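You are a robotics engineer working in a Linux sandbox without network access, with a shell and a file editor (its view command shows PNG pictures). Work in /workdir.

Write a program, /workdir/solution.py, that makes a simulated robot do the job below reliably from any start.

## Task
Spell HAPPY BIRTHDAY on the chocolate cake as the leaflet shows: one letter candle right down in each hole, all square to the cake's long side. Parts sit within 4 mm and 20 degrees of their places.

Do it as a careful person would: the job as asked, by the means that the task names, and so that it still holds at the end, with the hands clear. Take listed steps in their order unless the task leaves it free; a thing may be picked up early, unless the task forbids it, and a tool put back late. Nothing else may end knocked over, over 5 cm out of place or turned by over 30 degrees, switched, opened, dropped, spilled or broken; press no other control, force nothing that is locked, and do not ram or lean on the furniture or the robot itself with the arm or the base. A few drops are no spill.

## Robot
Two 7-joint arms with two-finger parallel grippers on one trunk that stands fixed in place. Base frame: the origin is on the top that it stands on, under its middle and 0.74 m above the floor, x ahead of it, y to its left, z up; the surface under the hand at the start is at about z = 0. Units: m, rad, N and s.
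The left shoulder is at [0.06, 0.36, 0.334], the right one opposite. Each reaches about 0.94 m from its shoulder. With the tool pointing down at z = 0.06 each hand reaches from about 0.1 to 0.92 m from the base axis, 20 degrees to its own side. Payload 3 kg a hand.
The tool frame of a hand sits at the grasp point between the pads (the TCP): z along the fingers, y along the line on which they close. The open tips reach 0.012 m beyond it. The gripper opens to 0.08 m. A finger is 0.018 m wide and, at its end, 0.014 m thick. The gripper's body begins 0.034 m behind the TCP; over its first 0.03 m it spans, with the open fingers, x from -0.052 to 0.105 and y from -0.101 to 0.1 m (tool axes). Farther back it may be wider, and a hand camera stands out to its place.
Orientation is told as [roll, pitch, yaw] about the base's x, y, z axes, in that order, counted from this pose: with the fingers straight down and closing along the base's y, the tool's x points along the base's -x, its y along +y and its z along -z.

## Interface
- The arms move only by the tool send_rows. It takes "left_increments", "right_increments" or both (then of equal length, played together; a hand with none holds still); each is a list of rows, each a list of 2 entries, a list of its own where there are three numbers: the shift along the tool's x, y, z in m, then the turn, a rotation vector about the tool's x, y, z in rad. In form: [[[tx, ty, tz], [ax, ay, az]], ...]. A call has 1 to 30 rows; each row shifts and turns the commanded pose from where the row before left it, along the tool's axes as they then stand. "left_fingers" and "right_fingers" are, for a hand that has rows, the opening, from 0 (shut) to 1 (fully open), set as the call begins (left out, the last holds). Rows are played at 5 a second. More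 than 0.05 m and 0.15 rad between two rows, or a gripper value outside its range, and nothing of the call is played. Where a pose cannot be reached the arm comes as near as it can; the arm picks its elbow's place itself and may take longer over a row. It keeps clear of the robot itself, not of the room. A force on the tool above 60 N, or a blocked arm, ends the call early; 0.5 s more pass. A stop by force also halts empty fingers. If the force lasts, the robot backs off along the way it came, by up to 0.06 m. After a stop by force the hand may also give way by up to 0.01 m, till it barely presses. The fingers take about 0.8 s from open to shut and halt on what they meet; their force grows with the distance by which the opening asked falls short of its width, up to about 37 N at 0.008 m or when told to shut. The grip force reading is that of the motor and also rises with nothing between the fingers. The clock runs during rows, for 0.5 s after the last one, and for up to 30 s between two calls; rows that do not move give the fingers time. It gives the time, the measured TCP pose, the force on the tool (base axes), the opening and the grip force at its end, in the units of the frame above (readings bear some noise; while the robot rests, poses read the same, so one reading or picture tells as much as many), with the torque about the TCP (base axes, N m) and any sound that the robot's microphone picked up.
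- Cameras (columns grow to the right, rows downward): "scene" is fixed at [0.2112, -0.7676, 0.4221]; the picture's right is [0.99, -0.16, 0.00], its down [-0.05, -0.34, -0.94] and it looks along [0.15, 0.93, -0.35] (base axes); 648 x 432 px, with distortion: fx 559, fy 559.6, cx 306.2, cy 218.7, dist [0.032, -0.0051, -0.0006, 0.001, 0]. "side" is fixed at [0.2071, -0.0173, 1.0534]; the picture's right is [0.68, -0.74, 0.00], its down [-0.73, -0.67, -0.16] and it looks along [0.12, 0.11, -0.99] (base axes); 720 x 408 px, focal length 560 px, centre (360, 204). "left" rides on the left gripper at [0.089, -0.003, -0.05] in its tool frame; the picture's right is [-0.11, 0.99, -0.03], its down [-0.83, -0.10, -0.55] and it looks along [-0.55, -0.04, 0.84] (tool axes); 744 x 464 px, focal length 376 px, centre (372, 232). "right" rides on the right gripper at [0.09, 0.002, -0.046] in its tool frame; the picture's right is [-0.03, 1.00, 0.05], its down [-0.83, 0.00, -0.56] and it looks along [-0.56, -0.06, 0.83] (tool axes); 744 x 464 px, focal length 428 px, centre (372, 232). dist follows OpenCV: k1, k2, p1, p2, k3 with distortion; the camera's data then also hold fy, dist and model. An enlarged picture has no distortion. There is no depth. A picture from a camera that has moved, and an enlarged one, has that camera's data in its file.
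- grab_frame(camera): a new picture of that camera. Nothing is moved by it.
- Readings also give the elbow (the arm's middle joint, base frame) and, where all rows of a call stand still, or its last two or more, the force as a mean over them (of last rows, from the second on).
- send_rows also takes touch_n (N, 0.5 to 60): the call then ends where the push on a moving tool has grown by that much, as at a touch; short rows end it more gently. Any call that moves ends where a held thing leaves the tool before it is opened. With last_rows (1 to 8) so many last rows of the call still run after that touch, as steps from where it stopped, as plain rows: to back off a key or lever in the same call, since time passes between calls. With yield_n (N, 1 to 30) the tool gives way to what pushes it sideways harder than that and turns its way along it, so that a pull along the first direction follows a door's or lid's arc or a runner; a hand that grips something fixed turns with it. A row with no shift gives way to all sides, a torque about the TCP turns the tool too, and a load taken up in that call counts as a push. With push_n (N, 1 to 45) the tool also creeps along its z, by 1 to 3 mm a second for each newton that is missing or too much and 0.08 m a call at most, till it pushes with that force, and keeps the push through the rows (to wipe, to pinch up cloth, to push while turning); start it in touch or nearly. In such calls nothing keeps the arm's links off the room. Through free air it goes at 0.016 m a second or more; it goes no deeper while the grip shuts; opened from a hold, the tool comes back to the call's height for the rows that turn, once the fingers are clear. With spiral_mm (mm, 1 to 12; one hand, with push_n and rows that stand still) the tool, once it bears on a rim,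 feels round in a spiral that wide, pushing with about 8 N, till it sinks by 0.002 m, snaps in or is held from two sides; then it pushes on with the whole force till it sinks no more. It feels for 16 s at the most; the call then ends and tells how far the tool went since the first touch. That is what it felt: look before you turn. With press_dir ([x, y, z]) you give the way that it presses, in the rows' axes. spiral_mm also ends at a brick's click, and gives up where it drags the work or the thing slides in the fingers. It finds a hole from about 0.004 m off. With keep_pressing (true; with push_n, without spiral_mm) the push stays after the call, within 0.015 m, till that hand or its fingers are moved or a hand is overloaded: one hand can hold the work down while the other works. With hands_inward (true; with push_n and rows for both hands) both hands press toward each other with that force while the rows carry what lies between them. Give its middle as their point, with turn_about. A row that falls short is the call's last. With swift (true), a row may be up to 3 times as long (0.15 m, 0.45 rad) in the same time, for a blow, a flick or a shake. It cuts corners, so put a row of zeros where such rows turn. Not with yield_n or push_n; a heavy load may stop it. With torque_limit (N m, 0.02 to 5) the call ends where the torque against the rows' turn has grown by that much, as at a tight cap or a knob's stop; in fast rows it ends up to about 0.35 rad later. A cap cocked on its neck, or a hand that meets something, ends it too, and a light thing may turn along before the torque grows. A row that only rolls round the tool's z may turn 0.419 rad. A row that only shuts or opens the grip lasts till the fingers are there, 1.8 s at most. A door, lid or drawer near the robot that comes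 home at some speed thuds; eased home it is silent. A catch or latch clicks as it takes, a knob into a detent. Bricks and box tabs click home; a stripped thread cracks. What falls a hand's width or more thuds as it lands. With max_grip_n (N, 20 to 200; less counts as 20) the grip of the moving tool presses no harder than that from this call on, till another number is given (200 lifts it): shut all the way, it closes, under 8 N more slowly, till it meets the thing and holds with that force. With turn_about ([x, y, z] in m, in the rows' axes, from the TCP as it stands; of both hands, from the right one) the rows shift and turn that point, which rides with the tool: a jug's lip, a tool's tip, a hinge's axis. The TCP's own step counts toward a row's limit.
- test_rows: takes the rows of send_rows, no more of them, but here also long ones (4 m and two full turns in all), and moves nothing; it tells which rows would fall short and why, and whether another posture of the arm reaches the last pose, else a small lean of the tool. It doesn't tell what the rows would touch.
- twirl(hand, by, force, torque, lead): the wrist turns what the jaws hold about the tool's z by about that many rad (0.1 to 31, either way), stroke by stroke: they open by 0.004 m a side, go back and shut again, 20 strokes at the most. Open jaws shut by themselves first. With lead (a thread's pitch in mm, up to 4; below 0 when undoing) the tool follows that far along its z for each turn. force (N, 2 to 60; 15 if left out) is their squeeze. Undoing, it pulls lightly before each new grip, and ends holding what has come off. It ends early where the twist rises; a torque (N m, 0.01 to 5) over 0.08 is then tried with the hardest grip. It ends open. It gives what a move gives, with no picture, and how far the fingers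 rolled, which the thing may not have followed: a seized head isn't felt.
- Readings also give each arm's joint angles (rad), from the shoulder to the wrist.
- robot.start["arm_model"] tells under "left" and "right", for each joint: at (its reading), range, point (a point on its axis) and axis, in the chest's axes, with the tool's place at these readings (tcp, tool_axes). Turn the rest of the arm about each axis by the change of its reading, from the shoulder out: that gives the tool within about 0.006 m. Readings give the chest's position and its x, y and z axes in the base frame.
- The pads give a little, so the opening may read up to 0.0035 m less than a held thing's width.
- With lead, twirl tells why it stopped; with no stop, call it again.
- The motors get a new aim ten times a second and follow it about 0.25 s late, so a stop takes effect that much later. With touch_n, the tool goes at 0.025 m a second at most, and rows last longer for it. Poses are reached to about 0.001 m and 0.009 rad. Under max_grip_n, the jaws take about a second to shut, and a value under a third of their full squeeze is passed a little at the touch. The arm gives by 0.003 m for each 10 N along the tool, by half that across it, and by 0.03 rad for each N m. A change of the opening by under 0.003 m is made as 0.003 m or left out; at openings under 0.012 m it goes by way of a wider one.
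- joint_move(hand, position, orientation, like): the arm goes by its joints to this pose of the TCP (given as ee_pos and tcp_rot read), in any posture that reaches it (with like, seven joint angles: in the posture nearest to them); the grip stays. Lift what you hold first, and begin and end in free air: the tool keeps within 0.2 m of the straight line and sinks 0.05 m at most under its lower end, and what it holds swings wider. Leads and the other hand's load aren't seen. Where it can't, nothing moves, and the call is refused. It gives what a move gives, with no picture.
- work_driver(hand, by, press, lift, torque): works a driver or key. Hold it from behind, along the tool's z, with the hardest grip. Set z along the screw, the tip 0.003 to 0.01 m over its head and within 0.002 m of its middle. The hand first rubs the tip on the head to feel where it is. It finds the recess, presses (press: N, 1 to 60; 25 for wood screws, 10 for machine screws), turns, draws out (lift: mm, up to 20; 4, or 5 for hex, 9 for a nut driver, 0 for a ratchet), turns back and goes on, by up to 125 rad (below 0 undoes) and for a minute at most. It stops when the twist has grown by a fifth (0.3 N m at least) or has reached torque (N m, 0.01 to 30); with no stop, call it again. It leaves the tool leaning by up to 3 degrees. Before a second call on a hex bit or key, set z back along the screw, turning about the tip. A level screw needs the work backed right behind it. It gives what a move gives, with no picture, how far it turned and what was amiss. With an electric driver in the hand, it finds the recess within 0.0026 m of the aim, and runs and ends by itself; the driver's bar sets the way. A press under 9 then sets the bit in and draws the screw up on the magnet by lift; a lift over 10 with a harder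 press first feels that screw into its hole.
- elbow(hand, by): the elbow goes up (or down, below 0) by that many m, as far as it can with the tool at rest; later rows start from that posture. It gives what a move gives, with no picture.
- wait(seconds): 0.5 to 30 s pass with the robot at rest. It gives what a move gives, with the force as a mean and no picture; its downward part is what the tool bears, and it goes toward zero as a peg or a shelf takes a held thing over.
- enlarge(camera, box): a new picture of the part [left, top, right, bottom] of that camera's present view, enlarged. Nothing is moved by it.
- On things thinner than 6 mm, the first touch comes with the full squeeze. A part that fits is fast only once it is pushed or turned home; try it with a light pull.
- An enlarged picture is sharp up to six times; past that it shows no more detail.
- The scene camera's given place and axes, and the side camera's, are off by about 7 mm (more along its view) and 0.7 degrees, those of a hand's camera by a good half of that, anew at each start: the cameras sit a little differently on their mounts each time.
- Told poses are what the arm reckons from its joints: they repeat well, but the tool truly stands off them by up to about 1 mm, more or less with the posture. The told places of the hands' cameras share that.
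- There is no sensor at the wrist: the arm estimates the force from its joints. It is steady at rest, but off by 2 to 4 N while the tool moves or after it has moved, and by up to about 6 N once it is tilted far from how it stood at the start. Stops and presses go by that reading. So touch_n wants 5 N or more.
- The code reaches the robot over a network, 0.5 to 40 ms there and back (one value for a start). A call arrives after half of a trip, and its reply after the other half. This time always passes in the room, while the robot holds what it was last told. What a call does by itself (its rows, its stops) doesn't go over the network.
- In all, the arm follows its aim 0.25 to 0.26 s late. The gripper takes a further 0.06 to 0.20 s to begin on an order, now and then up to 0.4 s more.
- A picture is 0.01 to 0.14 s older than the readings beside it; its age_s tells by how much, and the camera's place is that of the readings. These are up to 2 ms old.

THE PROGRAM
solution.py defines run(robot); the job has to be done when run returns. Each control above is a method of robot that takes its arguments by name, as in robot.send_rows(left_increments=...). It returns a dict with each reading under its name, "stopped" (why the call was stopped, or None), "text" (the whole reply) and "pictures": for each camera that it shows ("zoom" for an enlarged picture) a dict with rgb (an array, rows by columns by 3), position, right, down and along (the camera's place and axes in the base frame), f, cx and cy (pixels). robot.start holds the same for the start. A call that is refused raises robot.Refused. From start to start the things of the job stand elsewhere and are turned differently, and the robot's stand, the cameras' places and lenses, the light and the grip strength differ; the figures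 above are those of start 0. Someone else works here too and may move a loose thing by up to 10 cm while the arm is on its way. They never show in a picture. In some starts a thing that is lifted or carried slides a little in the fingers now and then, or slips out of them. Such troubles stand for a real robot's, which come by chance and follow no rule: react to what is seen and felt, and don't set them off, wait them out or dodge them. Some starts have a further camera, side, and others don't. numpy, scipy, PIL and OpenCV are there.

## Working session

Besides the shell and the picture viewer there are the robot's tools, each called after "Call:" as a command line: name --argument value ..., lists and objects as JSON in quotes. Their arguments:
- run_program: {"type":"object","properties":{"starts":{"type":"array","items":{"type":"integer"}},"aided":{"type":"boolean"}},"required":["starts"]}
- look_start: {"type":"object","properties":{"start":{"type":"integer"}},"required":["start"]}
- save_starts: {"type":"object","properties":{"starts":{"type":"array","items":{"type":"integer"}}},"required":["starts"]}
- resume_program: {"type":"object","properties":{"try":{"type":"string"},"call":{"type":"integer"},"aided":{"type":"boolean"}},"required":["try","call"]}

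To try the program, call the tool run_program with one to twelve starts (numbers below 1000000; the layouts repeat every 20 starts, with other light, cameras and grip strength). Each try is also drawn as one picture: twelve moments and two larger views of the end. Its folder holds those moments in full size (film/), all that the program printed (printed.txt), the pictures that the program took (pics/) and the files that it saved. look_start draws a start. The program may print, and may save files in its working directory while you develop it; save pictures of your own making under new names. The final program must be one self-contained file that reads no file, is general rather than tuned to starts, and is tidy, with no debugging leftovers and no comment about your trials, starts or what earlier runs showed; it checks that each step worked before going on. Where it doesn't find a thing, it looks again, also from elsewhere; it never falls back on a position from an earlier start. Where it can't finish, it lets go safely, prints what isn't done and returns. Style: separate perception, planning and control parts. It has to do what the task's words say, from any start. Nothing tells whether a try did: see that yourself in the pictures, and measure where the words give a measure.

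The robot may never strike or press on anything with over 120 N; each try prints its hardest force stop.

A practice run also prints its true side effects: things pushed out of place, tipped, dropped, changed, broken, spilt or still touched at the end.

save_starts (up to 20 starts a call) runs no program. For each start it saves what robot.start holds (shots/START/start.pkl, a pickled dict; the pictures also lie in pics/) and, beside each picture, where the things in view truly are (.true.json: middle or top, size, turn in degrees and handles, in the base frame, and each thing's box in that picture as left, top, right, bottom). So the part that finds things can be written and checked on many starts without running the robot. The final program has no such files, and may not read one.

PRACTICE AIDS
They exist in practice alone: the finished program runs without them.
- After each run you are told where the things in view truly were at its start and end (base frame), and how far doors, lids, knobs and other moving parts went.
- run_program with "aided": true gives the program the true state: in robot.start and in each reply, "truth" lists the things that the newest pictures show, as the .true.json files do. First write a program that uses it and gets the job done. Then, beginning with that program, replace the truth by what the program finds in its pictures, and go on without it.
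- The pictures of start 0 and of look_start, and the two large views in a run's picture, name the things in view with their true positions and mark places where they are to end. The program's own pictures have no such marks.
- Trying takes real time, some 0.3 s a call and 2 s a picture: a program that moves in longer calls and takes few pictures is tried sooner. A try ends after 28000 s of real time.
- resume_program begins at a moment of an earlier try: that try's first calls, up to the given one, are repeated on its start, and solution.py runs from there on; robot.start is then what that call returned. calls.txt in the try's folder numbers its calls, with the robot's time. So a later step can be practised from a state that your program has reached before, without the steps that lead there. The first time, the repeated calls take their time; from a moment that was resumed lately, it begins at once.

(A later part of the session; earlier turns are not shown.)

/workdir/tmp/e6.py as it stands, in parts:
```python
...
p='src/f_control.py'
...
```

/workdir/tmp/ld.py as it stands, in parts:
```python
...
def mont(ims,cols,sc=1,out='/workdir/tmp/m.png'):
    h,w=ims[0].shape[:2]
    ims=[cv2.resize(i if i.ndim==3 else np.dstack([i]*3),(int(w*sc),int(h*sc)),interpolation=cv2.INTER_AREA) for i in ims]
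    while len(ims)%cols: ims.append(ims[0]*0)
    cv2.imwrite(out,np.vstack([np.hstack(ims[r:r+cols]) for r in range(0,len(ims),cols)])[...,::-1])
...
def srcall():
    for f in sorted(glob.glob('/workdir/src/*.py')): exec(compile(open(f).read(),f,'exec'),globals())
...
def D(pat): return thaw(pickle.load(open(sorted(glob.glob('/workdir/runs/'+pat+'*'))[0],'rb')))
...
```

Call:
run_program --starts '[7,8,9,10,11,12,13,14]' --aided true

```text
start 7: the program ran to its end; ended at 757 s after 495 calls; force stops 0; side effects: none; picture: runs/021_start7/film.png
truly, at the start (base frame, m): chocolate sheet cake middle [0.306, 0.039, 0.03], turned -1.0 degrees; letter h candle middle [0.492, -0.313, 0.031], turned -99.0 degrees; letter a candle middle [0.409, 0.362, 0.031], turned -79.0 degrees; letter p candle middle [0.417, -0.306, 0.031], turned -100.0 degrees; letter p candle middle [0.332, 0.35, 0.031], turned -90.0 degrees; letter y candle middle [0.388, 0.482, 0.031], turned -93.0 degrees; letter b candle middle [0.255, 0.337, 0.031], turned -76.0 degrees; letter i candle middle [0.489, -0.375, 0.031], turned -92.0 degrees; letter r candle middle [0.343, -0.239, 0.031], turned -96.0 degrees; letter t candle middle [0.399, 0.423, 0.031], turned -86.0 degrees; letter h candle middle [0.311, 0.47, 0.031], turned -83.0 degrees; letter d candle middle [0.497, -0.249, 0.031], turned -82.0 degrees; letter a candle middle [0.421, -0.244, 0.031], turned -85.0 degrees; letter y candle middle [0.322, 0.408, 0.031], turned -72.0 degrees; birthday greeting leaflet middle [0.62, 0.113, 0.125], turned -84.0 degrees; large candle stand middle [0.322, 0.41, 0.006], turned -81.0 degrees
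truly, at the end (base frame, m): chocolate sheet cake middle [0.306, 0.039, 0.03], turned -1.0 degrees; letter h candle middle [0.245, 0.074, 0.068], turned -1.0 degrees; letter a candle middle [0.276, 0.074, 0.068], turned 179.0 degrees; letter p candle middle [0.306, 0.072, 0.068], turned -2.0 degrees; letter p candle middle [0.337, 0.072, 0.068], turned -2.0 degrees; letter y candle middle [0.369, 0.071, 0.068], turned 179.0 degrees; letter b candle middle [0.196, 0.008, 0.068], turned -1.0 degrees; letter i candle middle [0.229, 0.008, 0.068], turned 0.0 degrees; letter r candle middle [0.258, 0.008, 0.068], turned 0.0 degrees; letter t candle middle [0.291, 0.007, 0.068], turned 179.0 degrees; letter h candle middle [0.321, 0.007, 0.068], turned -1.0 degrees; letter d candle middle [0.351, 0.006, 0.068], turned 0.0 degrees; letter a candle middle [0.384, 0.006, 0.068], turned -1.0 degrees; letter y candle middle [0.415, 0.004, 0.068], turned -1.0 degrees
HAPPY BIRTHDAY stands on the cake.

start 8: the program ran to its end; ended at 820 s after 536 calls; force stops 0; side effects: none; picture: runs/021_start8/film.png
truly, at the start (base frame, m): chocolate sheet cake middle [0.347, -0.054, 0.026], turned -82.0 degrees; letter h candle middle [0.347, -0.375, 0.026], turned -107.0 degrees; letter a candle middle [0.408, 0.219, 0.026], turned -108.0 degrees; letter p candle middle [0.278, -0.36, 0.026], turned -111.0 degrees; letter p candle middle [0.341, 0.243, 0.026], turned -119.0 degrees; letter y candle middle [0.446, 0.325, 0.026], turned -122.0 degrees; letter b candle middle [0.273, 0.268, 0.026], turned -105.0 degrees; letter i candle middle [0.338, -0.43, 0.026], turned -106.0 degrees; letter r candle middle [0.217, -0.29, 0.026], turned -104.0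 degrees; letter t candle middle [0.361, 0.295, 0.026], turned 80.0 degrees; letter h candle middle [0.379, 0.349, 0.026], turned -112.0 degrees; letter d candle middle [0.358, -0.317, 0.026], turned -89.0 degrees; letter a candle middle [0.286, -0.303, 0.026], turned -93.0 degrees; letter y candle middle [0.428, 0.273, 0.026], turned 64.0 degrees; birthday greeting leaflet middle [0.604, -0.021, 0.123], turned -92.0 degrees; large candle stand middle [0.36, 0.296, 0.003], turned -110.0 degrees
truly, at the end (base frame, m): chocolate sheet cake middle [0.347, -0.055, 0.026], turned -82.0 degrees; letter h candle middle [0.318, -0.073, 0.061], turned -82.0 degrees; letter a candle middle [0.372, -0.021, 0.061], turned 99.0 degrees; letter p candle middle [0.382, -0.078, 0.061], turned -82.0 degrees; letter p candle middle [0.377, -0.049, 0.061], turned -82.0 degrees; letter y candle middle [0.386, -0.108, 0.061], turned 99.0 degrees; letter b candle middle [0.302, 0.041, 0.061], turned -82.0 degrees; letter i candle middle [0.306, 0.011, 0.061], turned -81.0 degrees; letter r candle middle [0.311, -0.016, 0.061], turned -82.0 degrees; letter t candle middle [0.314, -0.044, 0.061], turned 98.0 degrees; letter h candle middle [0.368, 0.006, 0.061], turned 98.0 degrees; letter d candle middle [0.323, -0.101, 0.061], turned -82.0 degrees; letter a candle middle [0.326, -0.131, 0.061], turned -82.0 degrees; letter y candle middle [0.332, -0.159, 0.061], turned -82.0 degrees
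Setback: the left arm fell short: out of reach
HAPPY BIRTHDAY stands on the cake.

start 9: the program ran to its end; ended at 1058 s after 683 calls; force stops 0; side effects: none; picture: runs/021_start9/film.png
truly, at the start (base frame, m): chocolate sheet cake middle [0.32, -0.093, 0.036], turned -93.0 degrees; letter h candle middle [0.327, -0.444, 0.037], turned -102.0 degrees; letter a candle middle [0.397, 0.122, 0.037], turned -95.0 degrees; letter p candle middle [0.249, -0.433, 0.037], turned -106.0 degrees; letter p candle middle [0.321, 0.132, 0.037], turned -106.0 degrees; letter y candle middle [0.415, 0.244, 0.037], turned -109.0 degrees; letter b candle middle [0.243, 0.141, 0.037], turned -109.0 degrees; letter i candle middle [0.319, -0.504, 0.037], turned -95.0 degrees; letter r candle middle [0.176, -0.363, 0.037], turned -99.0 degrees; letter t candle middle [0.405, 0.185, 0.037], turned -102.0 degrees; letter h candle middle [0.336, 0.254, 0.037], turned -99.0 degrees; letter d candle middle [0.332, -0.379, 0.037], turned -84.0 degrees; letter a candle middle [0.253, -0.371, 0.037], turned -88.0 degrees; letter y candle middle [0.329, 0.191, 0.037], turned -88.0 degrees; small candle stand middle [0.248, -0.435, 0.012], turned -96.0 degrees; birthday greeting leaflet middle [0.555, -0.182, 0.131], turned -100.0 degrees
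truly, at the end (base frame, m): chocolate sheet cake middle [0.322, -0.095, 0.036], turned -93.0 degrees; letter h candle middle [0.288, -0.109, 0.075], turned 86.0 degrees; letter a candle middle [0.284, -0.172, 0.075], turned -93.0 degrees; letter p candle middle [0.355, -0.127, 0.075], turned -90.0 degrees; letter p candle middle [0.356, -0.096, 0.075], turned -93.0 degrees; letter y candle middle [0.352, -0.161, 0.075], turned 87.0 degrees; letter b candle middle [0.293, 0.017, 0.075], turned -94.0 degrees; letter i candle middle [0.292, -0.016, 0.075], turned 87.0 degrees; letter r candle middle [0.291, -0.047, 0.075], turned -92.0 degrees; letter t candle middle [0.29, -0.077, 0.075], turned -94.0 degrees; letter h candle middle [0.357, -0.035, 0.075], turned -93.0 degrees; letter d candle middle [0.286, -0.14, 0.075], turned -93.0 degrees; letter a candle middle [0.356, -0.065, 0.075], turned -93.0 degrees; letter y candle middle [0.283, -0.205, 0.075], turned 87.0 degrees
Setback: the cake is no longer where it was
Setback: the right arm can't get down to the H
HAPPY BIRTHDAY stands on the cake.

start 10: the program ran to its end; ended at 1641 s after 1040 calls; force stops 0; side effects: candle t9 is still touched; picture: runs/021_start10/film.png
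truly, at the start (base frame, m): chocolate sheet cake middle [0.289, -0.072, 0.031], turned 159.0 degrees; letter h candle middle [0.45, -0.327, 0.032], turned -98.0 degrees; letter a candle middle [0.35, 0.21, 0.032], turned -120.0 degrees; letter p candle middle [0.374, -0.323, 0.032], turned -102.0 degrees; letter p candle middle [0.276, 0.225, 0.032], turned -110.0 degrees; letter y candle middle [0.373, 0.327, 0.032], turned -113.0 degrees; letter b candle middle [0.201, 0.239, 0.032], turned -96.0 degrees; letter i candle middle [0.447, -0.386, 0.032], turned -96.0 degrees; letter r candle middle [0.299, -0.26, 0.032], turned -95.0 degrees; letter t candle middle [0.361, 0.27, 0.032], turned -106.0 degrees; letter h candle middle [0.299, 0.341, 0.032], turned -103.0 degrees; letter d candle middle [0.45, -0.264, 0.032], turned -80.0 degrees; letter a candle middle [0.374, -0.262, 0.032], turned -84.0 degrees; letter y candle middle [0.288, 0.282, 0.032], turned -92.0 degrees; birthday greeting leaflet middle [0.585, -0.073, 0.127], turned -85.0 degrees; small candle stand middle [0.373, -0.324, 0.007], turned -92.0 degrees
truly, at the end (base frame, m): chocolate sheet cake middle [0.289, -0.072, 0.031], turned 159.0 degrees; letter h candle middle [0.334, -0.124, 0.068], turned -21.0 degrees; letter a candle middle [0.306, -0.113, 0.068], turned 160.0 degrees; letter p candle middle [0.278, -0.102, 0.068], turned 159.0 degrees; letter p candle middle [0.25, -0.091, 0.068], turned 159.0 degrees; letter y candle middle [0.222, -0.08, 0.068], turned 159.0 degrees; letter b candle middle [0.4, -0.081, 0.068], turned 159.0 degrees; letter i candle middle [0.37, -0.07, 0.068], turned -22.0 degrees; letter r candle middle [0.343, -0.059, 0.068], turned 159.0 degrees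; letter t candle middle [0.421, 0.297, 0.627], turned 166.0 degrees; letter h candle middle [0.287, -0.036, 0.068], turned -21.0 degrees; letter d candle middle [0.259, -0.026, 0.068], turned 159.0 degrees; letter a candle middle [0.229, -0.015, 0.068], turned -23.0 degrees; letter y candle middle [0.202, -0.003, 0.068], turned -21.0 degrees
Setback: the right arm found no clear way
Setback: the right arm found no clear way
Setback: the right arm found no clear way
Setback: the right arm found no clear way
Setback: the right arm found no clear way
Setback: the left arm fell short: out of reach
Setback: the left arm fell short: out of reach
Setback: the T is no longer where it was
Setback: the T is no longer where it was
Setback: the T is no longer where it was
Setback: the T is no longer where it was
Setback: the T is no longer where it was
Setback: the T is no longer where it was
Setback: the T is no longer where it was
Setback: the cake was not found
Setback: the cake was not found
Setback: the cake was not found
Setback: the cake was not found
Setback: the cake was not found
Setback: the cake was not found
Setback: the cake was not found
Not set: T (place 9)

start 11: the program ran to its end; ended at 898 s after 572 calls; force stops 0; side effects: none; picture: runs/021_start11/film.png
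truly, at the start (base frame, m): chocolate sheet cake middle [0.338, 0.022, 0.032], turned -91.0 degrees; letter h candle middle [0.441, -0.265, 0.033], turned -104.0 degrees; letter a candle middle [0.4, 0.341, 0.033], turned -63.0 degrees; letter p candle middle [0.373, -0.253, 0.033], turned -107.0 degrees; letter p candle middle [0.336, 0.311, 0.033], turned -79.0 degrees; letter y candle middle [0.354, 0.443, 0.033], turned -77.0 degrees; letter b candle middle [0.272, 0.28, 0.033], turned -60.0 degrees; letter i candle middle [0.434, -0.319, 0.033], turned -97.0 degrees; letter r candle middle [0.309, -0.187, 0.033], turned -100.0 degrees; letter t candle middle [0.375, 0.392, 0.033], turned -70.0 degrees; letter h candle middle [0.287, 0.411, 0.033], turned -66.0 degrees; letter d candle middle [0.45, -0.206, 0.033], turned -86.0 degrees; letter a candle middle [0.381, -0.197, 0.033], turned -89.0 degrees; letter y candle middle [0.314, 0.361, 0.033], turned -56.0 degrees; birthday greeting leaflet middle [0.631, 0.141, 0.13], turned -85.0 degrees; large candle stand middle [0.312, 0.361, 0.01], turned -65.0 degrees
truly, at the end (base frame, m): chocolate sheet cake middle [0.338, 0.022, 0.032], turned -91.0 degrees; letter h candle middle [0.37, 0.08, 0.067], turned 89.0 degrees; letter a candle middle [0.306, -0.05, 0.067], turned 89.0 degrees; letter p candle middle [0.369, 0.022, 0.067], turned -90.0 degrees; letter p candle middle [0.368, -0.006, 0.067], turned -90.0 degrees; letter y candle middle [0.368, -0.036, 0.067], turned -91.0 degrees; letter b candle middle [0.309, 0.123, 0.067], turned -91.0 degrees; letter i candle middle [0.309, 0.093, 0.067], turned 89.0 degrees; letter r candle middle [0.307, 0.064, 0.067], turned -90.0 degrees; letter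 t candle middle [0.308, 0.037, 0.067], turned -91.0 degrees; letter h candle middle [0.308, 0.009, 0.067], turned 88.0 degrees; letter d candle middle [0.307, -0.02, 0.067], turned -89.0 degrees; letter a candle middle [0.37, 0.051, 0.067], turned 90.0 degrees; letter y candle middle [0.307, -0.077, 0.067], turned -91.0 degrees
Setback: the I is no longer where it was
HAPPY BIRTHDAY stands on the cake.

start 12: the program ran to its end; ended at 960 s after 638 calls; force stops 0; side effects: none; picture: runs/021_start12/film.png
truly, at the start (base frame, m): chocolate sheet cake middle [0.285, 0.028, 0.028], turned -95.0 degrees; letter h candle middle [0.393, -0.323, 0.029], turned -95.0 degrees; letter a candle middle [0.346, 0.27, 0.029], turned -79.0 degrees; letter p candle middle [0.316, -0.322, 0.029], turned -99.0 degrees; letter p candle middle [0.272, 0.259, 0.029], turned -90.0 degrees; letter y candle middle [0.33, 0.389, 0.029], turned -93.0 degrees; letter b candle middle [0.195, 0.247, 0.029], turned -76.0 degrees; letter i candle middle [0.394, -0.385, 0.029], turned -88.0 degrees; letter r candle middle [0.238, -0.262, 0.029], turned -90.0 degrees; letter t candle middle [0.339, 0.329, 0.029], turned -86.0 degrees; letter h candle middle [0.254, 0.378, 0.029], turned -83.0 degrees; letter d candle middle [0.39, -0.26, 0.029], turned -77.0 degrees; letter a candle middle [0.313, -0.261, 0.029], turned -81.0 degrees; letter y candle middle [0.264, 0.317, 0.029], turned -72.0 degrees; birthday greeting leaflet middle [0.563, -0.018, 0.124], turned -84.0 degrees; small candle stand middle [0.315, -0.323, 0.004], turned -89.0 degrees
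truly, at the end (base frame, m): chocolate sheet cake middle [0.285, 0.028, 0.028], turned -95.0 degrees; letter h candle middle [0.252, 0.015, 0.066], turned -94.0 degrees; letter a candle middle [0.247, -0.046, 0.066], turned -94.0 degrees; letter p candle middle [0.318, 0.026, 0.066], turned -95.0 degrees; letter p candle middle [0.316, -0.004, 0.066], turned -94.0 degrees; letter y candle middle [0.244, -0.075, 0.066], turned 84.0 degrees; letter b candle middle [0.262, 0.138, 0.066], turned -95.0 degrees; letter i candle middle [0.26, 0.108, 0.066], turned 85.0 degrees; letter r candle middle [0.257, 0.076, 0.066], turned -94.0 degrees; letter t candle middle [0.255, 0.047, 0.066], turned -96.0 degrees; letter h candle middle [0.323, 0.085, 0.066], turned -95.0 degrees; letter d candle middle [0.249, -0.014, 0.066], turned -94.0 degrees; letter a candle middle [0.321, 0.055, 0.066], turned -94.0 degrees; letter y candle middle [0.313, -0.037, 0.066], turned -96.0 degrees
Setback: the left arm found no clear way
Setback: the left arm found no clear way
Setback: the H is no longer where it was
Setback: the D is no longer where it was
HAPPY BIRTHDAY stands on the cake.

start 13: the program ran to its end; ended at 875 s after 573 calls; force stops 0; side effects: none; picture: runs/021_start13/film.png
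truly, at the start (base frame, m): chocolate sheet cake middle [0.291, 0.062, 0.027], turned -53.0 degrees; letter h candle middle [0.427, -0.245, 0.027], turned -59.0 degrees; letter a candle middle [0.407, 0.329, 0.027], turned -92.0 degrees; letter p candle middle [0.368, -0.286, 0.027], turned -63.0 degrees; letter p candle middle [0.335, 0.334, 0.027], turned -103.0 degrees; letter y candle middle [0.416, 0.443, 0.027], turned -106.0 degrees; letter b candle middle [0.261, 0.339, 0.027], turned -94.0 degrees; letter i candle middle [0.461, -0.29, 0.027], turned -54.0 degrees; letter r candle middle [0.274, -0.284, 0.027], turned -56.0 degrees; letter t candle middle [0.41, 0.387, 0.027], turned -99.0 degrees; letter h candle middle [0.341, 0.448, 0.027], turned -96.0 degrees; letter d candle middle [0.391, -0.196, 0.027], turned -41.0 degrees; letter a candle middle [0.334, -0.239, 0.027], turned -45.0 degrees; letter y candle middle [0.34, 0.39, 0.027], turned -85.0 degrees; birthday greeting leaflet middle [0.591, 0.117, 0.124], turned -95.0 degrees; large candle stand middle [0.338, 0.391, 0.004], turned -94.0 degrees
truly, at the end (base frame, m): chocolate sheet cake middle [0.291, 0.062, 0.027], turned -53.0 degrees; letter h candle middle [0.281, 0.127, 0.062], turned -52.0 degrees; letter a candle middle [0.299, 0.104, 0.062], turned 127.0 degrees; letter p candle middle [0.315, 0.081, 0.062], turned -53.0 degrees; letter p candle middle [0.334, 0.058, 0.062], turned -52.0 degrees; letter y candle middle [0.351, 0.033, 0.062], turned 128.0 degrees; letter b candle middle [0.204, 0.125, 0.062], turned -52.0 degrees; letter i candle middle [0.222, 0.101, 0.062], turned 128.0 degrees; letter r candle middle [0.239, 0.077, 0.062], turned -53.0 degrees; letter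 t candle middle [0.257, 0.054, 0.062], turned 127.0 degrees; letter h candle middle [0.276, 0.031, 0.062], turned 127.0 degrees; letter d candle middle [0.292, 0.008, 0.062], turned -52.0 degrees; letter a candle middle [0.311, -0.016, 0.062], turned -53.0 degrees; letter y candle middle [0.329, -0.039, 0.062], turned 127.0 degrees
Setback: the left arm fell short: stopped in row 6 (left hand): the force on the tool changed by as much as was asked; the commanded pose now lies on the row's line, as far along as the tool got
Setback: the R missed its hole
HAPPY BIRTHDAY stands on the cake.

start 14: the program ran to its end; ended at 753 s after 505 calls; force stops 0; side effects: none; picture: runs/021_start14/film.png
truly, at the start (base frame, m): chocolate sheet cake middle [0.388, -0.002, 0.028], turned -86.0 degrees; letter h candle middle [0.433, -0.327, 0.029], turned -87.0 degrees; letter a candle middle [0.375, 0.24, 0.028], turned -108.0 degrees; letter p candle middle [0.359, -0.336, 0.028], turned -91.0 degrees; letter p candle middle [0.306, 0.265, 0.028], turned -119.0 degrees; letter y candle middle [0.417, 0.351, 0.028], turned -122.0 degrees; letter b candle middle [0.234, 0.29, 0.029], turned -106.0 degrees; letter i candle middle [0.442, -0.384, 0.029], turned -80.0 degrees; letter r candle middle [0.275, -0.288, 0.028], turned -84.0 degrees; letter t candle middle [0.395, 0.297, 0.028], turned -115.0 degrees; letter h candle middle [0.344, 0.377, 0.029], turned -112.0 degrees; letter d candle middle [0.423, -0.264, 0.028], turned -69.0 degrees; letter a candle middle [0.35, -0.276, 0.028], turned -73.0 degrees; letter y candle middle [0.326, 0.319, 0.028], turned -101.0 degrees; birthday greeting leaflet middle [0.615, 0.05, 0.124], turned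 -84.0 degrees; small candle stand middle [0.359, -0.337, 0.004], turned -81.0 degrees
truly, at the end (base frame, m): chocolate sheet cake middle [0.388, -0.002, 0.028], turned -86.0 degrees; letter h candle middle [0.415, 0.061, 0.065], turned -85.0 degrees; letter a candle middle [0.418, 0.03, 0.065], turned 95.0 degrees; letter p candle middle [0.423, -0.029, 0.065], turned -85.0 degrees; letter p candle middle [0.421, 0.001, 0.065], turned -84.0 degrees; letter y candle middle [0.426, -0.061, 0.065], turned 94.0 degrees; letter b candle middle [0.349, 0.102, 0.065], turned -86.0 degrees; letter i candle middle [0.35, 0.07, 0.065], turned -85.0 degrees; letter r candle middle [0.353, 0.04, 0.065], turned -85.0 degrees; letter t candle middle [0.355, 0.011, 0.065], turned -85.0 degrees; letter h candle middle [0.357, -0.021, 0.065], turned 95.0 degrees; letter d candle middle [0.359, -0.049, 0.065], turned -86.0 degrees; letter a candle middle [0.363, -0.081, 0.065], turned -85.0 degrees; letter y candle middle [0.364, -0.109, 0.065], turned -86.0 degrees
HAPPY BIRTHDAY stands on the cake.
```

```bash
cd /workdir && grep -h -E "SETBACK|stray|PICK|hole [0-9]+ " runs/021_start10/log.txt | sed 's/array//g; s/  */ /g' | cut -c1-230 | head -48
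```

```text
 79 128 32/ 128 PICK 0 H right [ 0.449 -0.326 0.003] w 9 tilt 0.0 0.75 [ 0.071 -0.214 0.016 2.739 0.006 0.617 -1.354]
 89 158 33/ 155 hole 0 True top [ 0.506 -0.265 0.253 2.765 0.11 0.634 -2.107] watch [ 0.481 -0.428 0.312 2.839 0.781 0.569 -1.227] [ 0.131 -0.254 0.173]
 107 178 38/ 195 PICK 1 A left [0.35 0.209 0.002] w 9 tilt 0.0 1.0 [-0.385 -0.681 1.015 2.879 0.798 0.844 -2.17 ]
 122 205 39/ 223 SETBACK Refusal the left arm refused a move: it found no way there; nothing moved [([-0.379, -0.18 , 1.215, 2.452, -0.07 , 1.164, -2.098]), ([ 0.143, -0.7 , 0.003, 1.997, 0.005, 1.503, -0.005])]
 125 209 39/ 230 hole 1 True top [-0.41 0.368 1.524 2.436 -0.545 0.768 -1.991] watch [ 0.454 -0.98 -0.441 2.846 0.032 1.218 -1.727] [-0.21 0.256 0.267]
 131 216 41/ 246 hole 1 True top [-0.41 0.368 1.524 2.436 -0.545 0.768 -1.991] watch [ 2.059 -1.187 0.251 2.777 -0.143 1.658 1.693] [0.288 0.292 0.328]
 145 236 45/ 284 PICK 2 P right [0.277 0.224 0.002] w 9 tilt 0.0 0.88 [ 0.82 0.428 0.425 1.918 -0.231 0.843 0.152]
 148 245 47/ 291 SETBACK Refusal the right arm found no clear way [([ 0.143, -0.702, 0.002, 2. , 0.007, 1.501, -0.003]), ([ 2.025, -1.196, 0.274, 2.777, -0.126, 1.655, 1.663])]
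 148 245 51/ 299 PICK 2 P right [ 0.374 -0.324 0.003] w 9 tilt 0.0 1.06 [ 0.993 -0.766 -1.048 2.902 -0.869 0.904 -0.651]
 161 273 51/ 330 hole 2 True top [ 1.768 -0.518 -0.976 2.796 -0.641 0.764 1.728] watch [-0.389 0.175 1.036 2.225 0.241 0.986 -1.919] [-0.154 -0.241 0.173]
 178 292 55/ 372 PICK 3 P right [0.277 0.224 0.002] w 9 tilt 12.0 1.03 [ 0.844 0.539 0.433 1.71 -0.23 1.158 0.147]
 194 321 56/ 405 hole 3 True top [ 1.356 -0.36 -0.487 2.82 0.059 0.703 1.227] watch [ 0.37 -0.084 0.209 2.205 0.249 1.15 -1.957] [-0.179 -0.279 0.267]
 214 342 62/ 456 PICK 4 Y left [0.373 0.328 0.002] w 9 tilt 12.0 0.89 [-0.865 -0.673 0.979 2.852 0.891 1.038 0.542]
 228 368 63/ 481 SETBACK Refusal the left arm refused a move: it found no way there; nothing moved [([-0.496, -0.208, 1.267, 2.395, 0.089, 0.763, 1.094]), ([ 0.145, -0.698, 0.002, 1.998, 0.005, 1.503, 0. ])]
 230 371 63/ 485 hole 4 True top [-0.41 0.3 1.546 2.433 -0.202 0.864 0.934] watch [ 1.984 -1.083 0.349 2.719 -0.069 1.595 1.693] [0.288 0.292 0.328]
 231 371 63/ 491 stray right [ 0.595 -1.034 0.139 2.161 0.059 1.548 0.355] [1.148, -1.009, -0.038, 2.15, -0.276, 1.595, 0.705]
 247 391 66/ 524 PICK 5 B right [0.201 0.238 0.001] w 9 tilt 0.0 2.13 [ 0.576 0.531 0.784 1.907 -0.475 0.898 0.139]
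 249 396 67/ 528 SETBACK Refusal the right arm found no clear way [([ 0.141, -0.703, 0.005, 2.004, 0.005, 1.497, -0.002]), ([ 1.991, -1.079, 0.344, 2.717, -0.072, 1.595, 1.696])]
 249 396 68/ 529 PICK 5 B right [0.201 0.238 0.001] w 9 tilt 0.0 2.33 [ 0.59 0.524 0.767 1.908 -0.462 0.894 -3.011]
 249 396 70/ 531 SETBACK Refusal the right arm found no clear way [([ 0.141, -0.703, 0.005, 2.004, 0.005, 1.497, -0.002]), ([ 1.991, -1.079, 0.344, 2.717, -0.072, 1.595, 1.696])]
 249 396 73/ 535 PICK 5 B right [0.201 0.238 0.001] w 9 tilt 0.0 2.13 [ 0.576 0.531 0.784 1.907 -0.475 0.898 0.139]
 250 396 75/ 542 stray right [ 1.774 -1.443 0.35 2.344 -0.259 1.358 1.023] [2.66, -1.15, 0.255, 2.267, -0.845, 1.792, 1.587]
 250 407 77/ 544 SETBACK Refusal the right arm found no clear way [([ 0.14 , -0.702, 0.005, 2.004, 0.005, 1.497, -0.002]), ([ 2.66 , -1.15 , 0.255, 2.267, -0.845, 1.792, 1.587])]
 250 407 80/ 550 PICK 5 B right [0.201 0.238 0.001] w 9 tilt 0.0 2.33 [ 0.59 0.524 0.767 1.908 -0.462 0.894 -3.011]
 250 407 83/ 554 SETBACK Refusal the right arm found no clear way [([ 0.14 , -0.702, 0.005, 2.004, 0.005, 1.497, -0.002]), ([ 2.66 , -1.15 , 0.255, 2.267, -0.845, 1.792, 1.587])]
 299 491 104/ 639 PICK 5 B right [0.202 0.237 0.001] w 25 tilt 12.0 1.22 [ 0.822 0.436 0.504 1.931 0.001 0.86 -1.745]
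 313 527 105/ 664 hole 5 True top [ 0.661 -0.194 0. 2.765 0.272 0.405 -0.775] watch [ 0.261 -0.905 0.565 2.846 0.673 0.995 -0.612] [ 0.258 -0.207 0.267]
 329 545 107/ 685 PICK 6 I right [ 0.448 -0.387 0.003] w 9 tilt 0.0 0.75 [-0.062 -0.222 -0.006 2.747 -0.002 0.617 1.582]
 344 571 108/ 707 hole 6 True top [ 0.602 -0.185 0.133 2.69 0.035 0.639 1.072] watch [ 0.202 -0.89 0.485 2.847 0.648 1.046 -0.92 ] [ 0.21 -0.256 0.267]
 360 589 111/ 733 PICK 7 R left [ 0.299 -0.261 0.002] w 9 tilt 0.0 1.41 [ 0.673 0.6 0.616 1.725 -0.413 0.95 -3.337]
 377 620 111/ 779 hole 7 True top [ 0.853 0.119 0.159 2.316 -0.031 0.712 0.656] watch [ 0.759 -0.705 -0.594 2.828 0.024 0.885 -1.65 ] [-0.165 0.201 0.211]
 393 639 115/ 826 PICK 8 T left [0.362 0.269 0.002] w 9 tilt 0.0 1.26 [-0.546 -0.73 1.004 2.91 0.825 0.872 0.999]
 408 664 116/ 847 hole 8 True top [ 0.244 0.082 0.803 2.402 -0.098 0.688 0.745] watch [-0.163 -0.739 0.394 2.85 0.736 1.134 -2.149] [-0.165 0.201 0.211]
 421 680 116/ 869 SETBACK Setback the left arm fell short: out of reach [([ 0.393, 0.326, 0.552, 2.452, -0.403, 0.442, 0.937]), ([-0.11 , -0.73 , 0.346, 2.855, 0.705, 1.11 , -2.122])]
 424 685 116/ 874 SETBACK Setback the left arm fell short: out of reach [([ 0.295, 0.037, 0.714, 2.454, -0.04 , 0.654, 0.686]), ([-0.11 , -0.73 , 0.346, 2.855, 0.705, 1.11 , -2.122])]
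 424 685 120/ 877 PICK 8 T right [ 0.315 -0.047 0.038] w 9 tilt 0.0 0.96 [ 0.85 -0.177 0.039 2.7 0.012 0.619 1.251]
 430 699 120/ 890 SETBACK Surprise the T is no longer where it was [([ 0.131, -0.698, 0.01 , 1.998, 0.009, 1.503, -0.009]), ([ 0.836, -0.175, 0.054, 2.697, 0.014, 0.623, 1.255])]
 470 756 134/ 964 PICK 8 T right [ 0.315 -0.047 0.038] w 9 tilt 0.0 1.01 [ 0.897 -0.178 -0.011 2.7 -0.003 0.619 -1.875]
 474 767 134/ 973 SETBACK Surprise the T is no longer where it was [([ 0.147, -0.7 , 0.003, 1.998, 0. , 1.501, 0.003]), ([ 0.874, -0.18 , 0.014, 2.7 , -0.003, 0.62 , -1.876])]
 515 834 148/1053 PICK 8 T left [ 0.315 -0.047 0.038] w 9 tilt 0.0 0.92 [ 0.953 0.029 0.059 2.452 -0.003 0.661 0.634]
 524 853 148/1071 SETBACK Surprise the T is no longer where it was [([ 0.922, 0.028, 0.091, 2.452, -0.007, 0.658, 0.637]), ([ 0.14 , -0.7 , 0.002, 2. , 0.009, 1.503, -0.009])]
 564 910 160/1142 PICK 8 T left [ 0.315 -0.047 0.038] w 9 tilt 0.0 1.07 [ 0.998 0.028 0.014 2.453 -0.001 0.66 -2.5 ]
 574 930 160/1162 SETBACK Surprise the T is no longer where it was [([ 0.86 , 0.028, 0.152, 2.454, -0.009, 0.656, -2.496]), ([ 0.145, -0.702, 0.003, 2.002, 0.002, 1.496, -0.005])]
 612 989 176/1236 PICK 8 T right [ 0.315 -0.047 0.038] w 9 tilt 0.0 1.01 [ 0.895 -0.179 -0.009 2.701 -0.003 0.619 -1.876]
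 616 1001 176/1247 SETBACK Surprise the T is no longer where it was [([ 0.148, -0.698, 0.003, 1.998, -0.002, 1.501, 0.002]), ([ 0.881, -0.176, 0.005, 2.697, 0.003, 0.627, -1.88 ])]
 657 1066 191/1324 PICK 8 T right [ 0.315 -0.047 0.038] w 9 tilt 0.0 0.96 [ 0.856 -0.178 0.033 2.7 0.01 0.619 1.254]
 662 1082 192/1337 SETBACK Surprise the T is no longer where it was [([ 0.148, -0.696, 0.002, 1.997, 0.003, 1.504, 0. ]), ([ 0.829, -0.176, 0.061, 2.697, 0.019, 0.627, 1.246])]
 702 1144 206/1413 PICK 9 H right [0.299 0.342 0.001] w 9 tilt 0.0 1.46 [ 0.844 0.848 0.582 1.297 -0.473 1.133 0.125]
```

View /workdir/runs/021_start10/film.png

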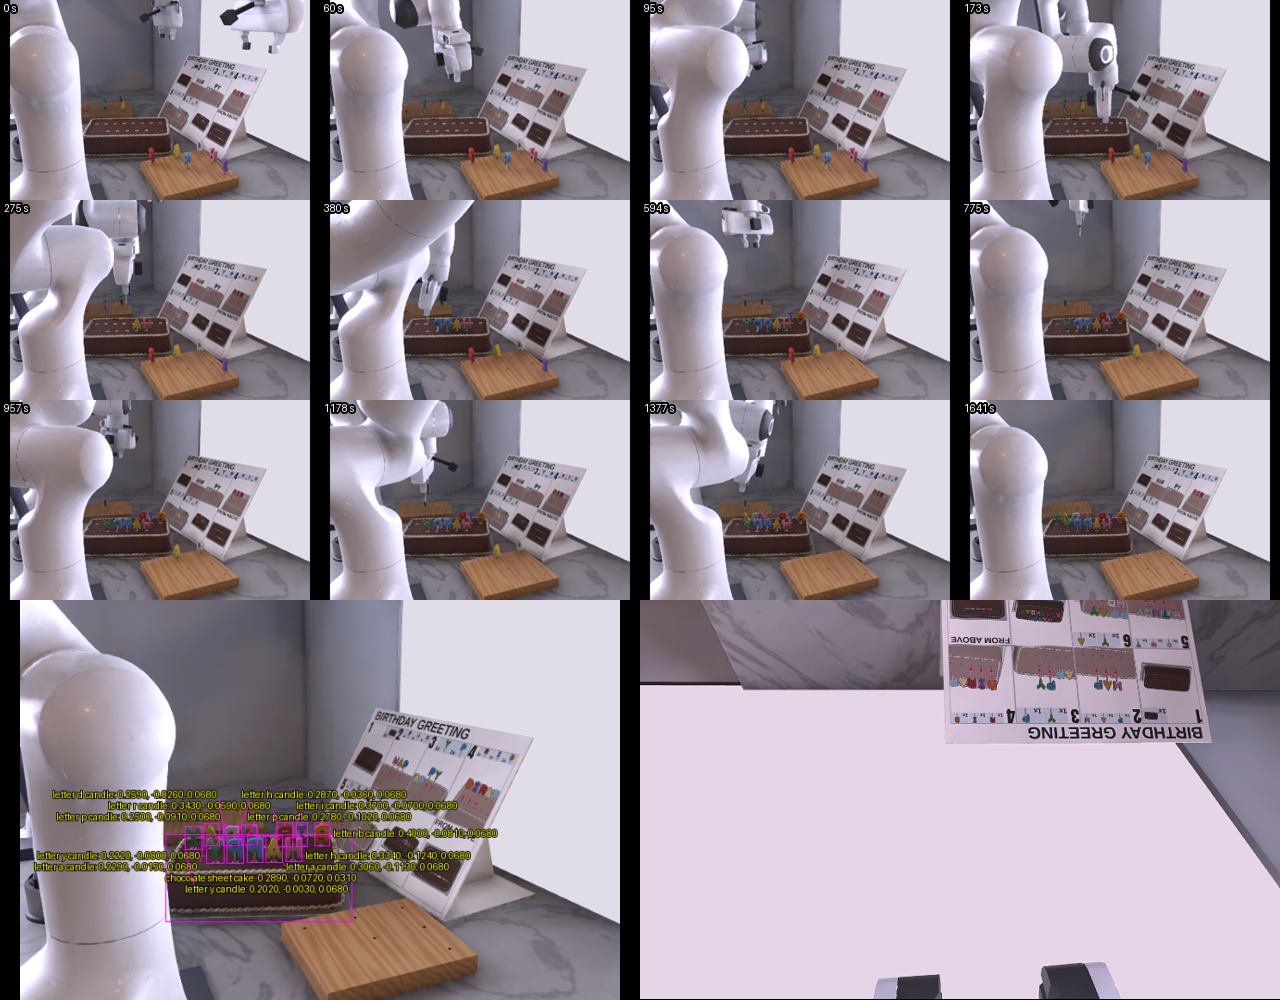

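```bash
cd /workdir && awk '$1>=408 && $1<=426' runs/021_start10/log.txt | sed 's/array//g; s/  */ /g' | cut -c1-200; sed -n '416,426p' runs/021_start10/calls.txt; python - <<'EOF'
exec(open('/workdir/tmp/ld.py').read()); srcall()
for f in ('021_start10/d0421_setb','021_start10/d0424_setb'):
    s=D(f); print(s[3]['text'][:900]); print()
for f in sorted(glob.glob('runs/021_start8/*setback*')):
    s=D(f[5:]); print(f,s[3]['text'][:500]); print()
EOF
```

```text
 408 662 115/ 847 joint [ 0.306 -0.069 0.192] 0.0096 [-0.9, 3.4, -1.3] [(([ 0.8, 0.5, 19.1]), 1)]
 408 664 116/ 847 hole 8 True top [ 0.244 0.082 0.803 2.402 -0.098 0.688 0.745] watch [-0.163 -0.739 0.394 2.85 0.736 1.134 -2.149] [-0.165 0.201 0.211]
 411 668 116/ 852 rings left 1 of 1 [-0.6 0. 0.1] [-0.1 -1. -0.2]
 411 668 116/ 853 locate_held T sup 0.77 [0.95] tip [ 3.7 -0.3 1.8] mid [ 3. -0.5 1.8] rot [ 0.3 -0.8 -0.9] true err [-1.9 1.4 3.6] tilt 1 yaw 153.0
 412 668 116/ 856 send_ [ 0.306 -0.069 0.122] 0.0096 [-1.8, 2.0, 0.2] [(([ 1.4, -0. , 19. ]), 1)]
 413 672 116/ 857 rings left 1 of 1 [-0.6 0.1 0.1] [-0.2 -0.8 0. ]
 414 672 116/ 858 rings right 2 of 1 [0. 0.2 0.1] [-1.1 -0.2 0.8]
 414 672 116/ 858 locate_held T sup 0.74 [0.82 0.55] tip [ 1. -0.2 0. ] mid [ 0.8 -0.1 0. ] rot [-0.2 -0.3 -1.2] true err [ 0.6 -0.1 1.8] tilt 1 yaw 153.0
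 416 672 116/ 860 send_ [ 0.316 -0.047 0.12 ] 0.0096 [-0.8, 2.3, 0.0] [(([ 1.4, -0.5, 18.9]), 1)]
 417 674 116/ 861 send_ [ 0.316 -0.048 0.113] 0.0096 [1.1, 2.1, 0.5] [(([ 1.1, 0.3, 18.4]), 1)]
 418 675 116/ 863 send_ [ 0.316 -0.047 0.105] 0.0096 [-0.8, 1.2, 0.3] [(([ 1.2, -0. , 19. ]), 1)]
 420 677 116/ 867 send_ [ 0.316 -0.047 0.089] 0.0096 [-1.0, 2.1, 0.7] [(([ 1.3, -0.3, 18.6]), 1)]
 421 680 116/ 869 SETBACK Setback the left arm fell short: out of reach [([ 0.393, 0.326, 0.552, 2.452, -0.403, 0.442, 0.937]), ([-0.11 , -0.73 , 0.346, 2.855, 0.705, 1.11 , -2.122])]
 424 685 116/ 874 SETBACK Setback the left arm fell short: out of reach [([ 0.295, 0.037, 0.714, 2.454, -0.04 , 0.654, 0.686]), ([-0.11 , -0.73 , 0.346, 2.855, 0.705, 1.11 , -2.122])]
 424 685 120/ 877 PICK 8 T right [ 0.315 -0.047 0.038] w 9 tilt 0.0 0.96 [ 0.85 -0.177 0.039 2.7 0.012 0.619 1.251]
416 676.8 s send_rows
417 676.9 s enlarge
418 678.6 s send_rows
419 680.2 s send_rows
420 681.5 s send_rows
421 681.5 s test_rows
422 684.7 s send_rows
423 690.5 s joint_move
424 692.5 s joint_move
425 695.6 s joint_move
426 698.6 s joint_move
t: 680.2
left_ee_pos: [0.318, -0.0429, 0.0886]
left_tcp_rot: [0.0, 0.002, -0.351]
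left_ft_force: [0.9, 15.2, 3.3]
left_mean force: [0.3, 12.79, 3.03]
left_wrist_torque: [-0.26, -0.09, 0.16]
left_width: 0.0236
left_grip_force: 0.0
left_joint angles: [0.393, 0.326, 0.552, 2.452, -0.403, 0.442, 0.937]
left_elbow: [0.1991, 0.2558, 0.611]
right_ee_pos: [0.3502, -0.2304, 0.2779]
right_tcp_rot: [-0.069, -0.386, 1.922]
right_ft_force: [0.3, 1.6, 1.6]
right_mean force: [0.38, 1.63, 1.58]
right_wrist_torque: [-0.23, 0.0, 0.18]
right_width: 0.0252
right_grip_force: 0.1
right_joint angles: [-0.11, -0.73, 0.346, 2.855, 0.705, 1.11, -2.122]
right_elbow: [-0.089, -0.3149, 0.621]
left joints allow a turn about the tool's z of: [5.061, -2.094]
chest position: [-0.0, -0.0001, 0.334]
chest axes: [[1.0, 0.0, 0.0], [0.0, 1.0, 0.0], [0.0, 0.0, 1.0]]

t: 684.7
left_ee_pos: [0.3155, -0.0472, 0.1879]
left_tcp_rot: [-0.004, -0.004, -0.353]
left_ft_force: [-0.8, 2.1, -1.8]
left_wrist_torque: [-0.16, -0.01, 0.12]
left_width: 0.0256
left_grip_force: 0.1
left_joint angles: [0.295, 0.037, 0.714, 2.454, -0.04, 0.654, 0.686]
left_elbow: [0.1152, 0.287, 0.647]
right_ee_pos: [0.3502, -0.2304, 0.2778]
right_tcp_rot: [-0.069, -0.386, 1.922]
right_ft_force: [0.5, 1.3, 1.9]
right_wrist_torque: [-0.2, -0.02, 0.17]
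right_width: 0.0252
right_grip_force: 0.1
right_joint angles: [-0.11, -0.73, 0.346, 2.855, 0.705, 1.11, -2.122]
right_elbow: [-0.089, -0.3149, 0.621]
left joints allow a turn about the tool's z of: [5.061, -1.396]
chest position: [-0.0, -0.0001, 0.334]
chest axes: [[1.0, 0.0, 0.0], [0.0, 1.0, 0.0], [0.0, 0.0, 1.0]]

runs/021_start8/d0082_setback.pkl t: 143.1
left_ee_pos: [0.3811, 0.1636, 0.1889]
left_tcp_rot: [-0.159, -0.449, 2.433]
left_ft_force: [-0.8, -0.1, 0.5]
left_wrist_torque: [0.25, 0.03, 0.04]
left_width: 0.0086
left_grip_force: 26.4
left_joint angles: [-0.66, -0.122, 1.293, 2.48, -0.094, 1.126, -3.22]
left_elbow: [0.0959, 0.2871, 0.6501]
right_ee_pos: [0.4157, -0.3066, 0.6458]
right_tcp_rot: [0.0, -0.344, 0.148]
right_ft_force: [0.5, -0.4, 2.1]
right_wrist_torque: [0.11, 0.15, 0.02]
right_width: 0.0259
right_grip_force: 0.2
right_

runs/021_start8/d0325_setback.pkl t: 506.0
left_ee_pos: [0.2182, -0.2908, 0.0886]
left_tcp_rot: [0.0, 0.21, 1.33]
left_ft_force: [0.1, -0.6, 0.2]
left_wrist_torque: [0.22, -0.09, -0.07]
left_width: 0.0246
left_grip_force: 0.1
left_joint angles: [0.695, 0.785, 0.653, 1.845, -0.649, 0.539, -3.253]
left_elbow: [0.2351, 0.1489, 0.5112]
left hand out of reach, approached as far as the arm can: row 7 (row 7: the arm would meet the robot's body; short by 0.005 m and 0.0 rad)
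right_ee_pos: [0.4155, -0.3064, 0.6461]
right_tcp_rot: [-0.00
```

```bash
cd /workdir && ls runs/021_start10/pics | wc -l; ls runs/021_start10/pics | head -5; grep -E "send_" runs/021_start10/log.txt | awk '{for(i=1;i<=NF;i++) if($i ~ /^0\.0[0-9][0-9][0-9]?$/ && $(i-1) ~ /\]$/) print $i}' | uniq -c | tr '\n' ';'; ls runs/021_start10/*.pkl | awk -F/ '{print $3}' | awk '$0>"d0410" && $0<"d0580"' | tr '\n' ' '; python - <<'EOF'
exec(open('/workdir/tmp/ld.py').read()); srcall()
a=D('021_start10/d0414_loc'); b=D('021_start10/d0524_conf'); c=D('021_start10/d0574_conf')
ims=[a[2][0].rgb,a[2][1].rgb,b[1].rgb,c[1].rgb]
mont([np.ascontiguousarray(i[::-1,::-1]) for i in ims],2,0.9)
EOF
```

```text
554
000_left.json
000_left.png
000_right.json
000_right.png
000_scene.json
     36 0.0092;      2 0.0244;      5 0.024;     14 0.0092;      7 0.0096;      7 0.0092;      7 0.0248;     21 0.0092;d0411_locate_held.pkl d0414_locate_held.pkl d0421_setback.pkl d0424_setback.pkl d0430_confirm.pkl d0430_setback.pkl d0445_find_stands.pkl d0470_read_spots.pkl d0474_confirm.pkl d0474_setback.pkl d0490_find_stands.pkl d0515_read_spots.pkl d0524_confirm.pkl d0524_setback.pkl d0540_find_stands.pkl d0564_read_spots.pkl d0574_confirm.pkl d0574_setback.pkl 
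```

View /workdir/tmp/m.png

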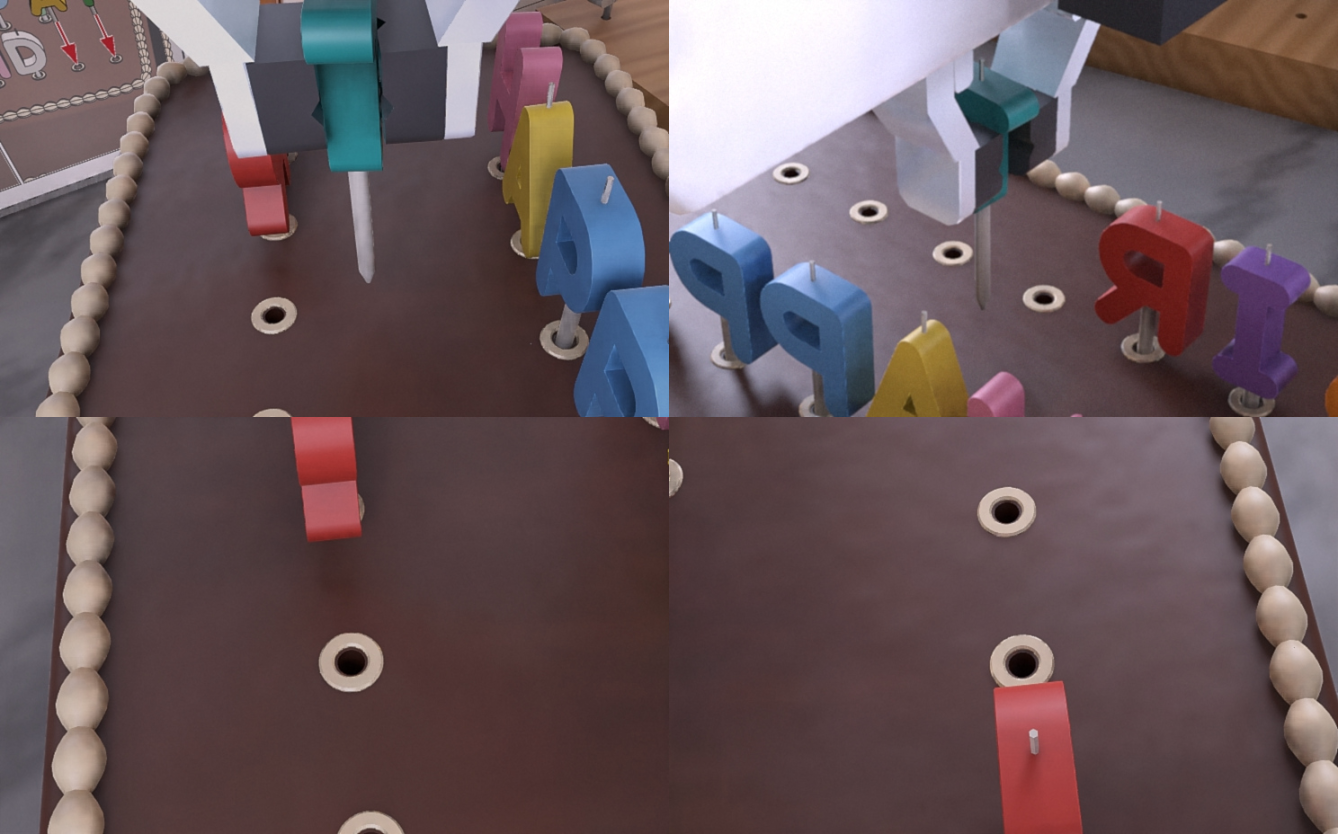

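```bash
cd /workdir && ls runs/021_start10/pics | grep left.png | tr '\n' ' '; python - <<'EOF'
exec(open('/workdir/tmp/ld.py').read()); srcall()
a=D('021_start10/d0445_find'); 
ims=[p.rgb for p in a[0] if p.hand=='left'][:2]
mont([cv2.resize(np.ascontiguousarray(i[::-1,::-1][0:230,220:520]),None,fx=2.3,fy=2.3,interpolation=cv2.INTER_CUBIC) for i in ims],2,1)
EOF
```

```text
000_left.png 010_left.png 013_left.png 015_left.png 044_left.png 048_left.png 057_left.png 1005_left.png 1007_left.png 1009_left.png 1021_left.png 1023_left.png 1025_left.png 1037_left.png 1039_left.png 1041_left.png 1053_left.png 1055_left.png 1057_left.png 1069_left.png 1071_left.png 1073_left.png 153_left.png 155_left.png 293_left.png 295_left.png 297_left.png 481_left.png 483_left.png 485_left.png 526_left.png 529_left.png 531_left.png 577_left.png 579_left.png 581_left.png 629_left.png 631_left.png 633_left.png 674_left.png 676_left.png 678_left.png 720_left.png 722_left.png 724_left.png 974_left.png 976_left.png 978_left.png 989_left.png 991_left.png 993_left.png 
```

View /workdir/tmp/m.png

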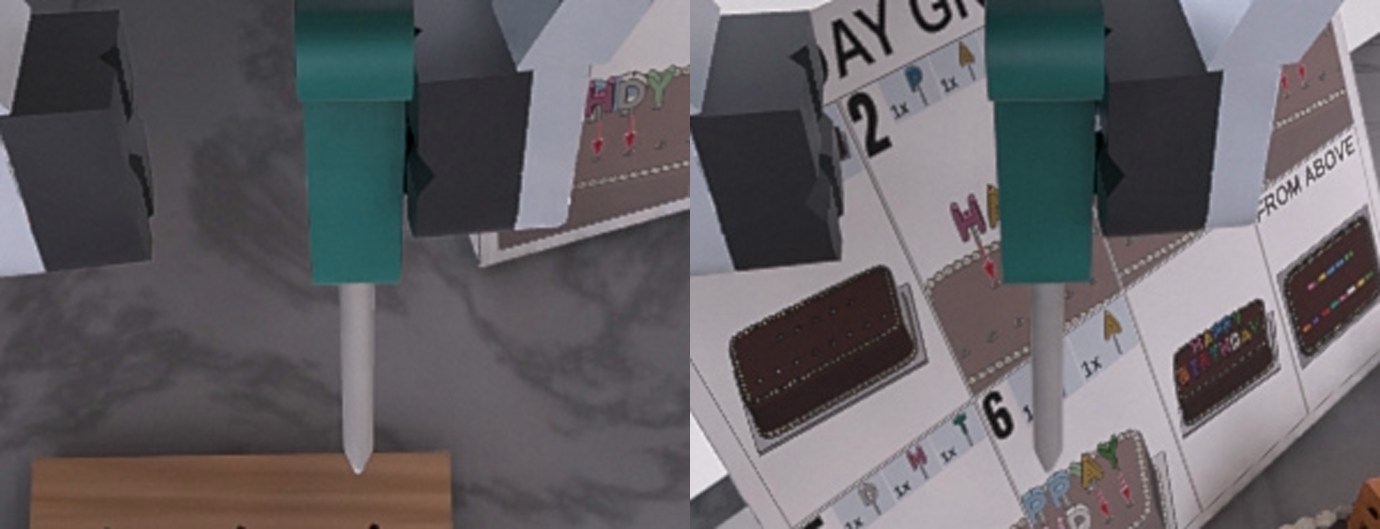

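```bash
cd /workdir && cat > solution.py <<'EOF'
import numpy as np
from scipy.spatial.transform import Rotation
def run(robot):
    def show(tag,r):
        R=Rotation.from_euler('xyz',r['left_tcp_rot']).as_matrix()@np.diag([-1.,1,-1]); p=np.array(r['left_ee_pos'])
        t=[t for t in r.get('truth',[]) if t['name'].startswith('letter t')]; c=[t['centre'] for t in r.get('truth',[]) if 'cake' in t['name']]
        print(tag,p,r['left_width'],r['left_grip_force'],(np.array(r['left_ft_force'])@R).round(1),[(((np.array(k['centre'])-p)@R*1000).round(1),k['yaw'],k['tilt']) for k in t],c,r['stopped'])
    Z=[[0,0,0],[0,0,0]]
    def f(w,**k): show('fing %.3f'%w,robot.send_rows(left_increments=[Z]*4,left_fingers=w/0.08,**k))
    def m(rows,**k): show('move %s'%rows[0],robot.send_rows(left_increments=rows,**k))
    m([Z]*2); f(0.013); f(0,max_grip_n=200); f(0.013); f(0.016)
    m([[[0,0,0.001],[0,0,0]]]*5,touch_n=7)
    m([[[0,0,0],[0,0.03,0]]]*2); m([[[0,0,0],[0,-0.03,0]]]*4); m([[[0,0,0],[0,0.03,0]]]*2); f(0.02)
EOF
```

```text
(no output)
```

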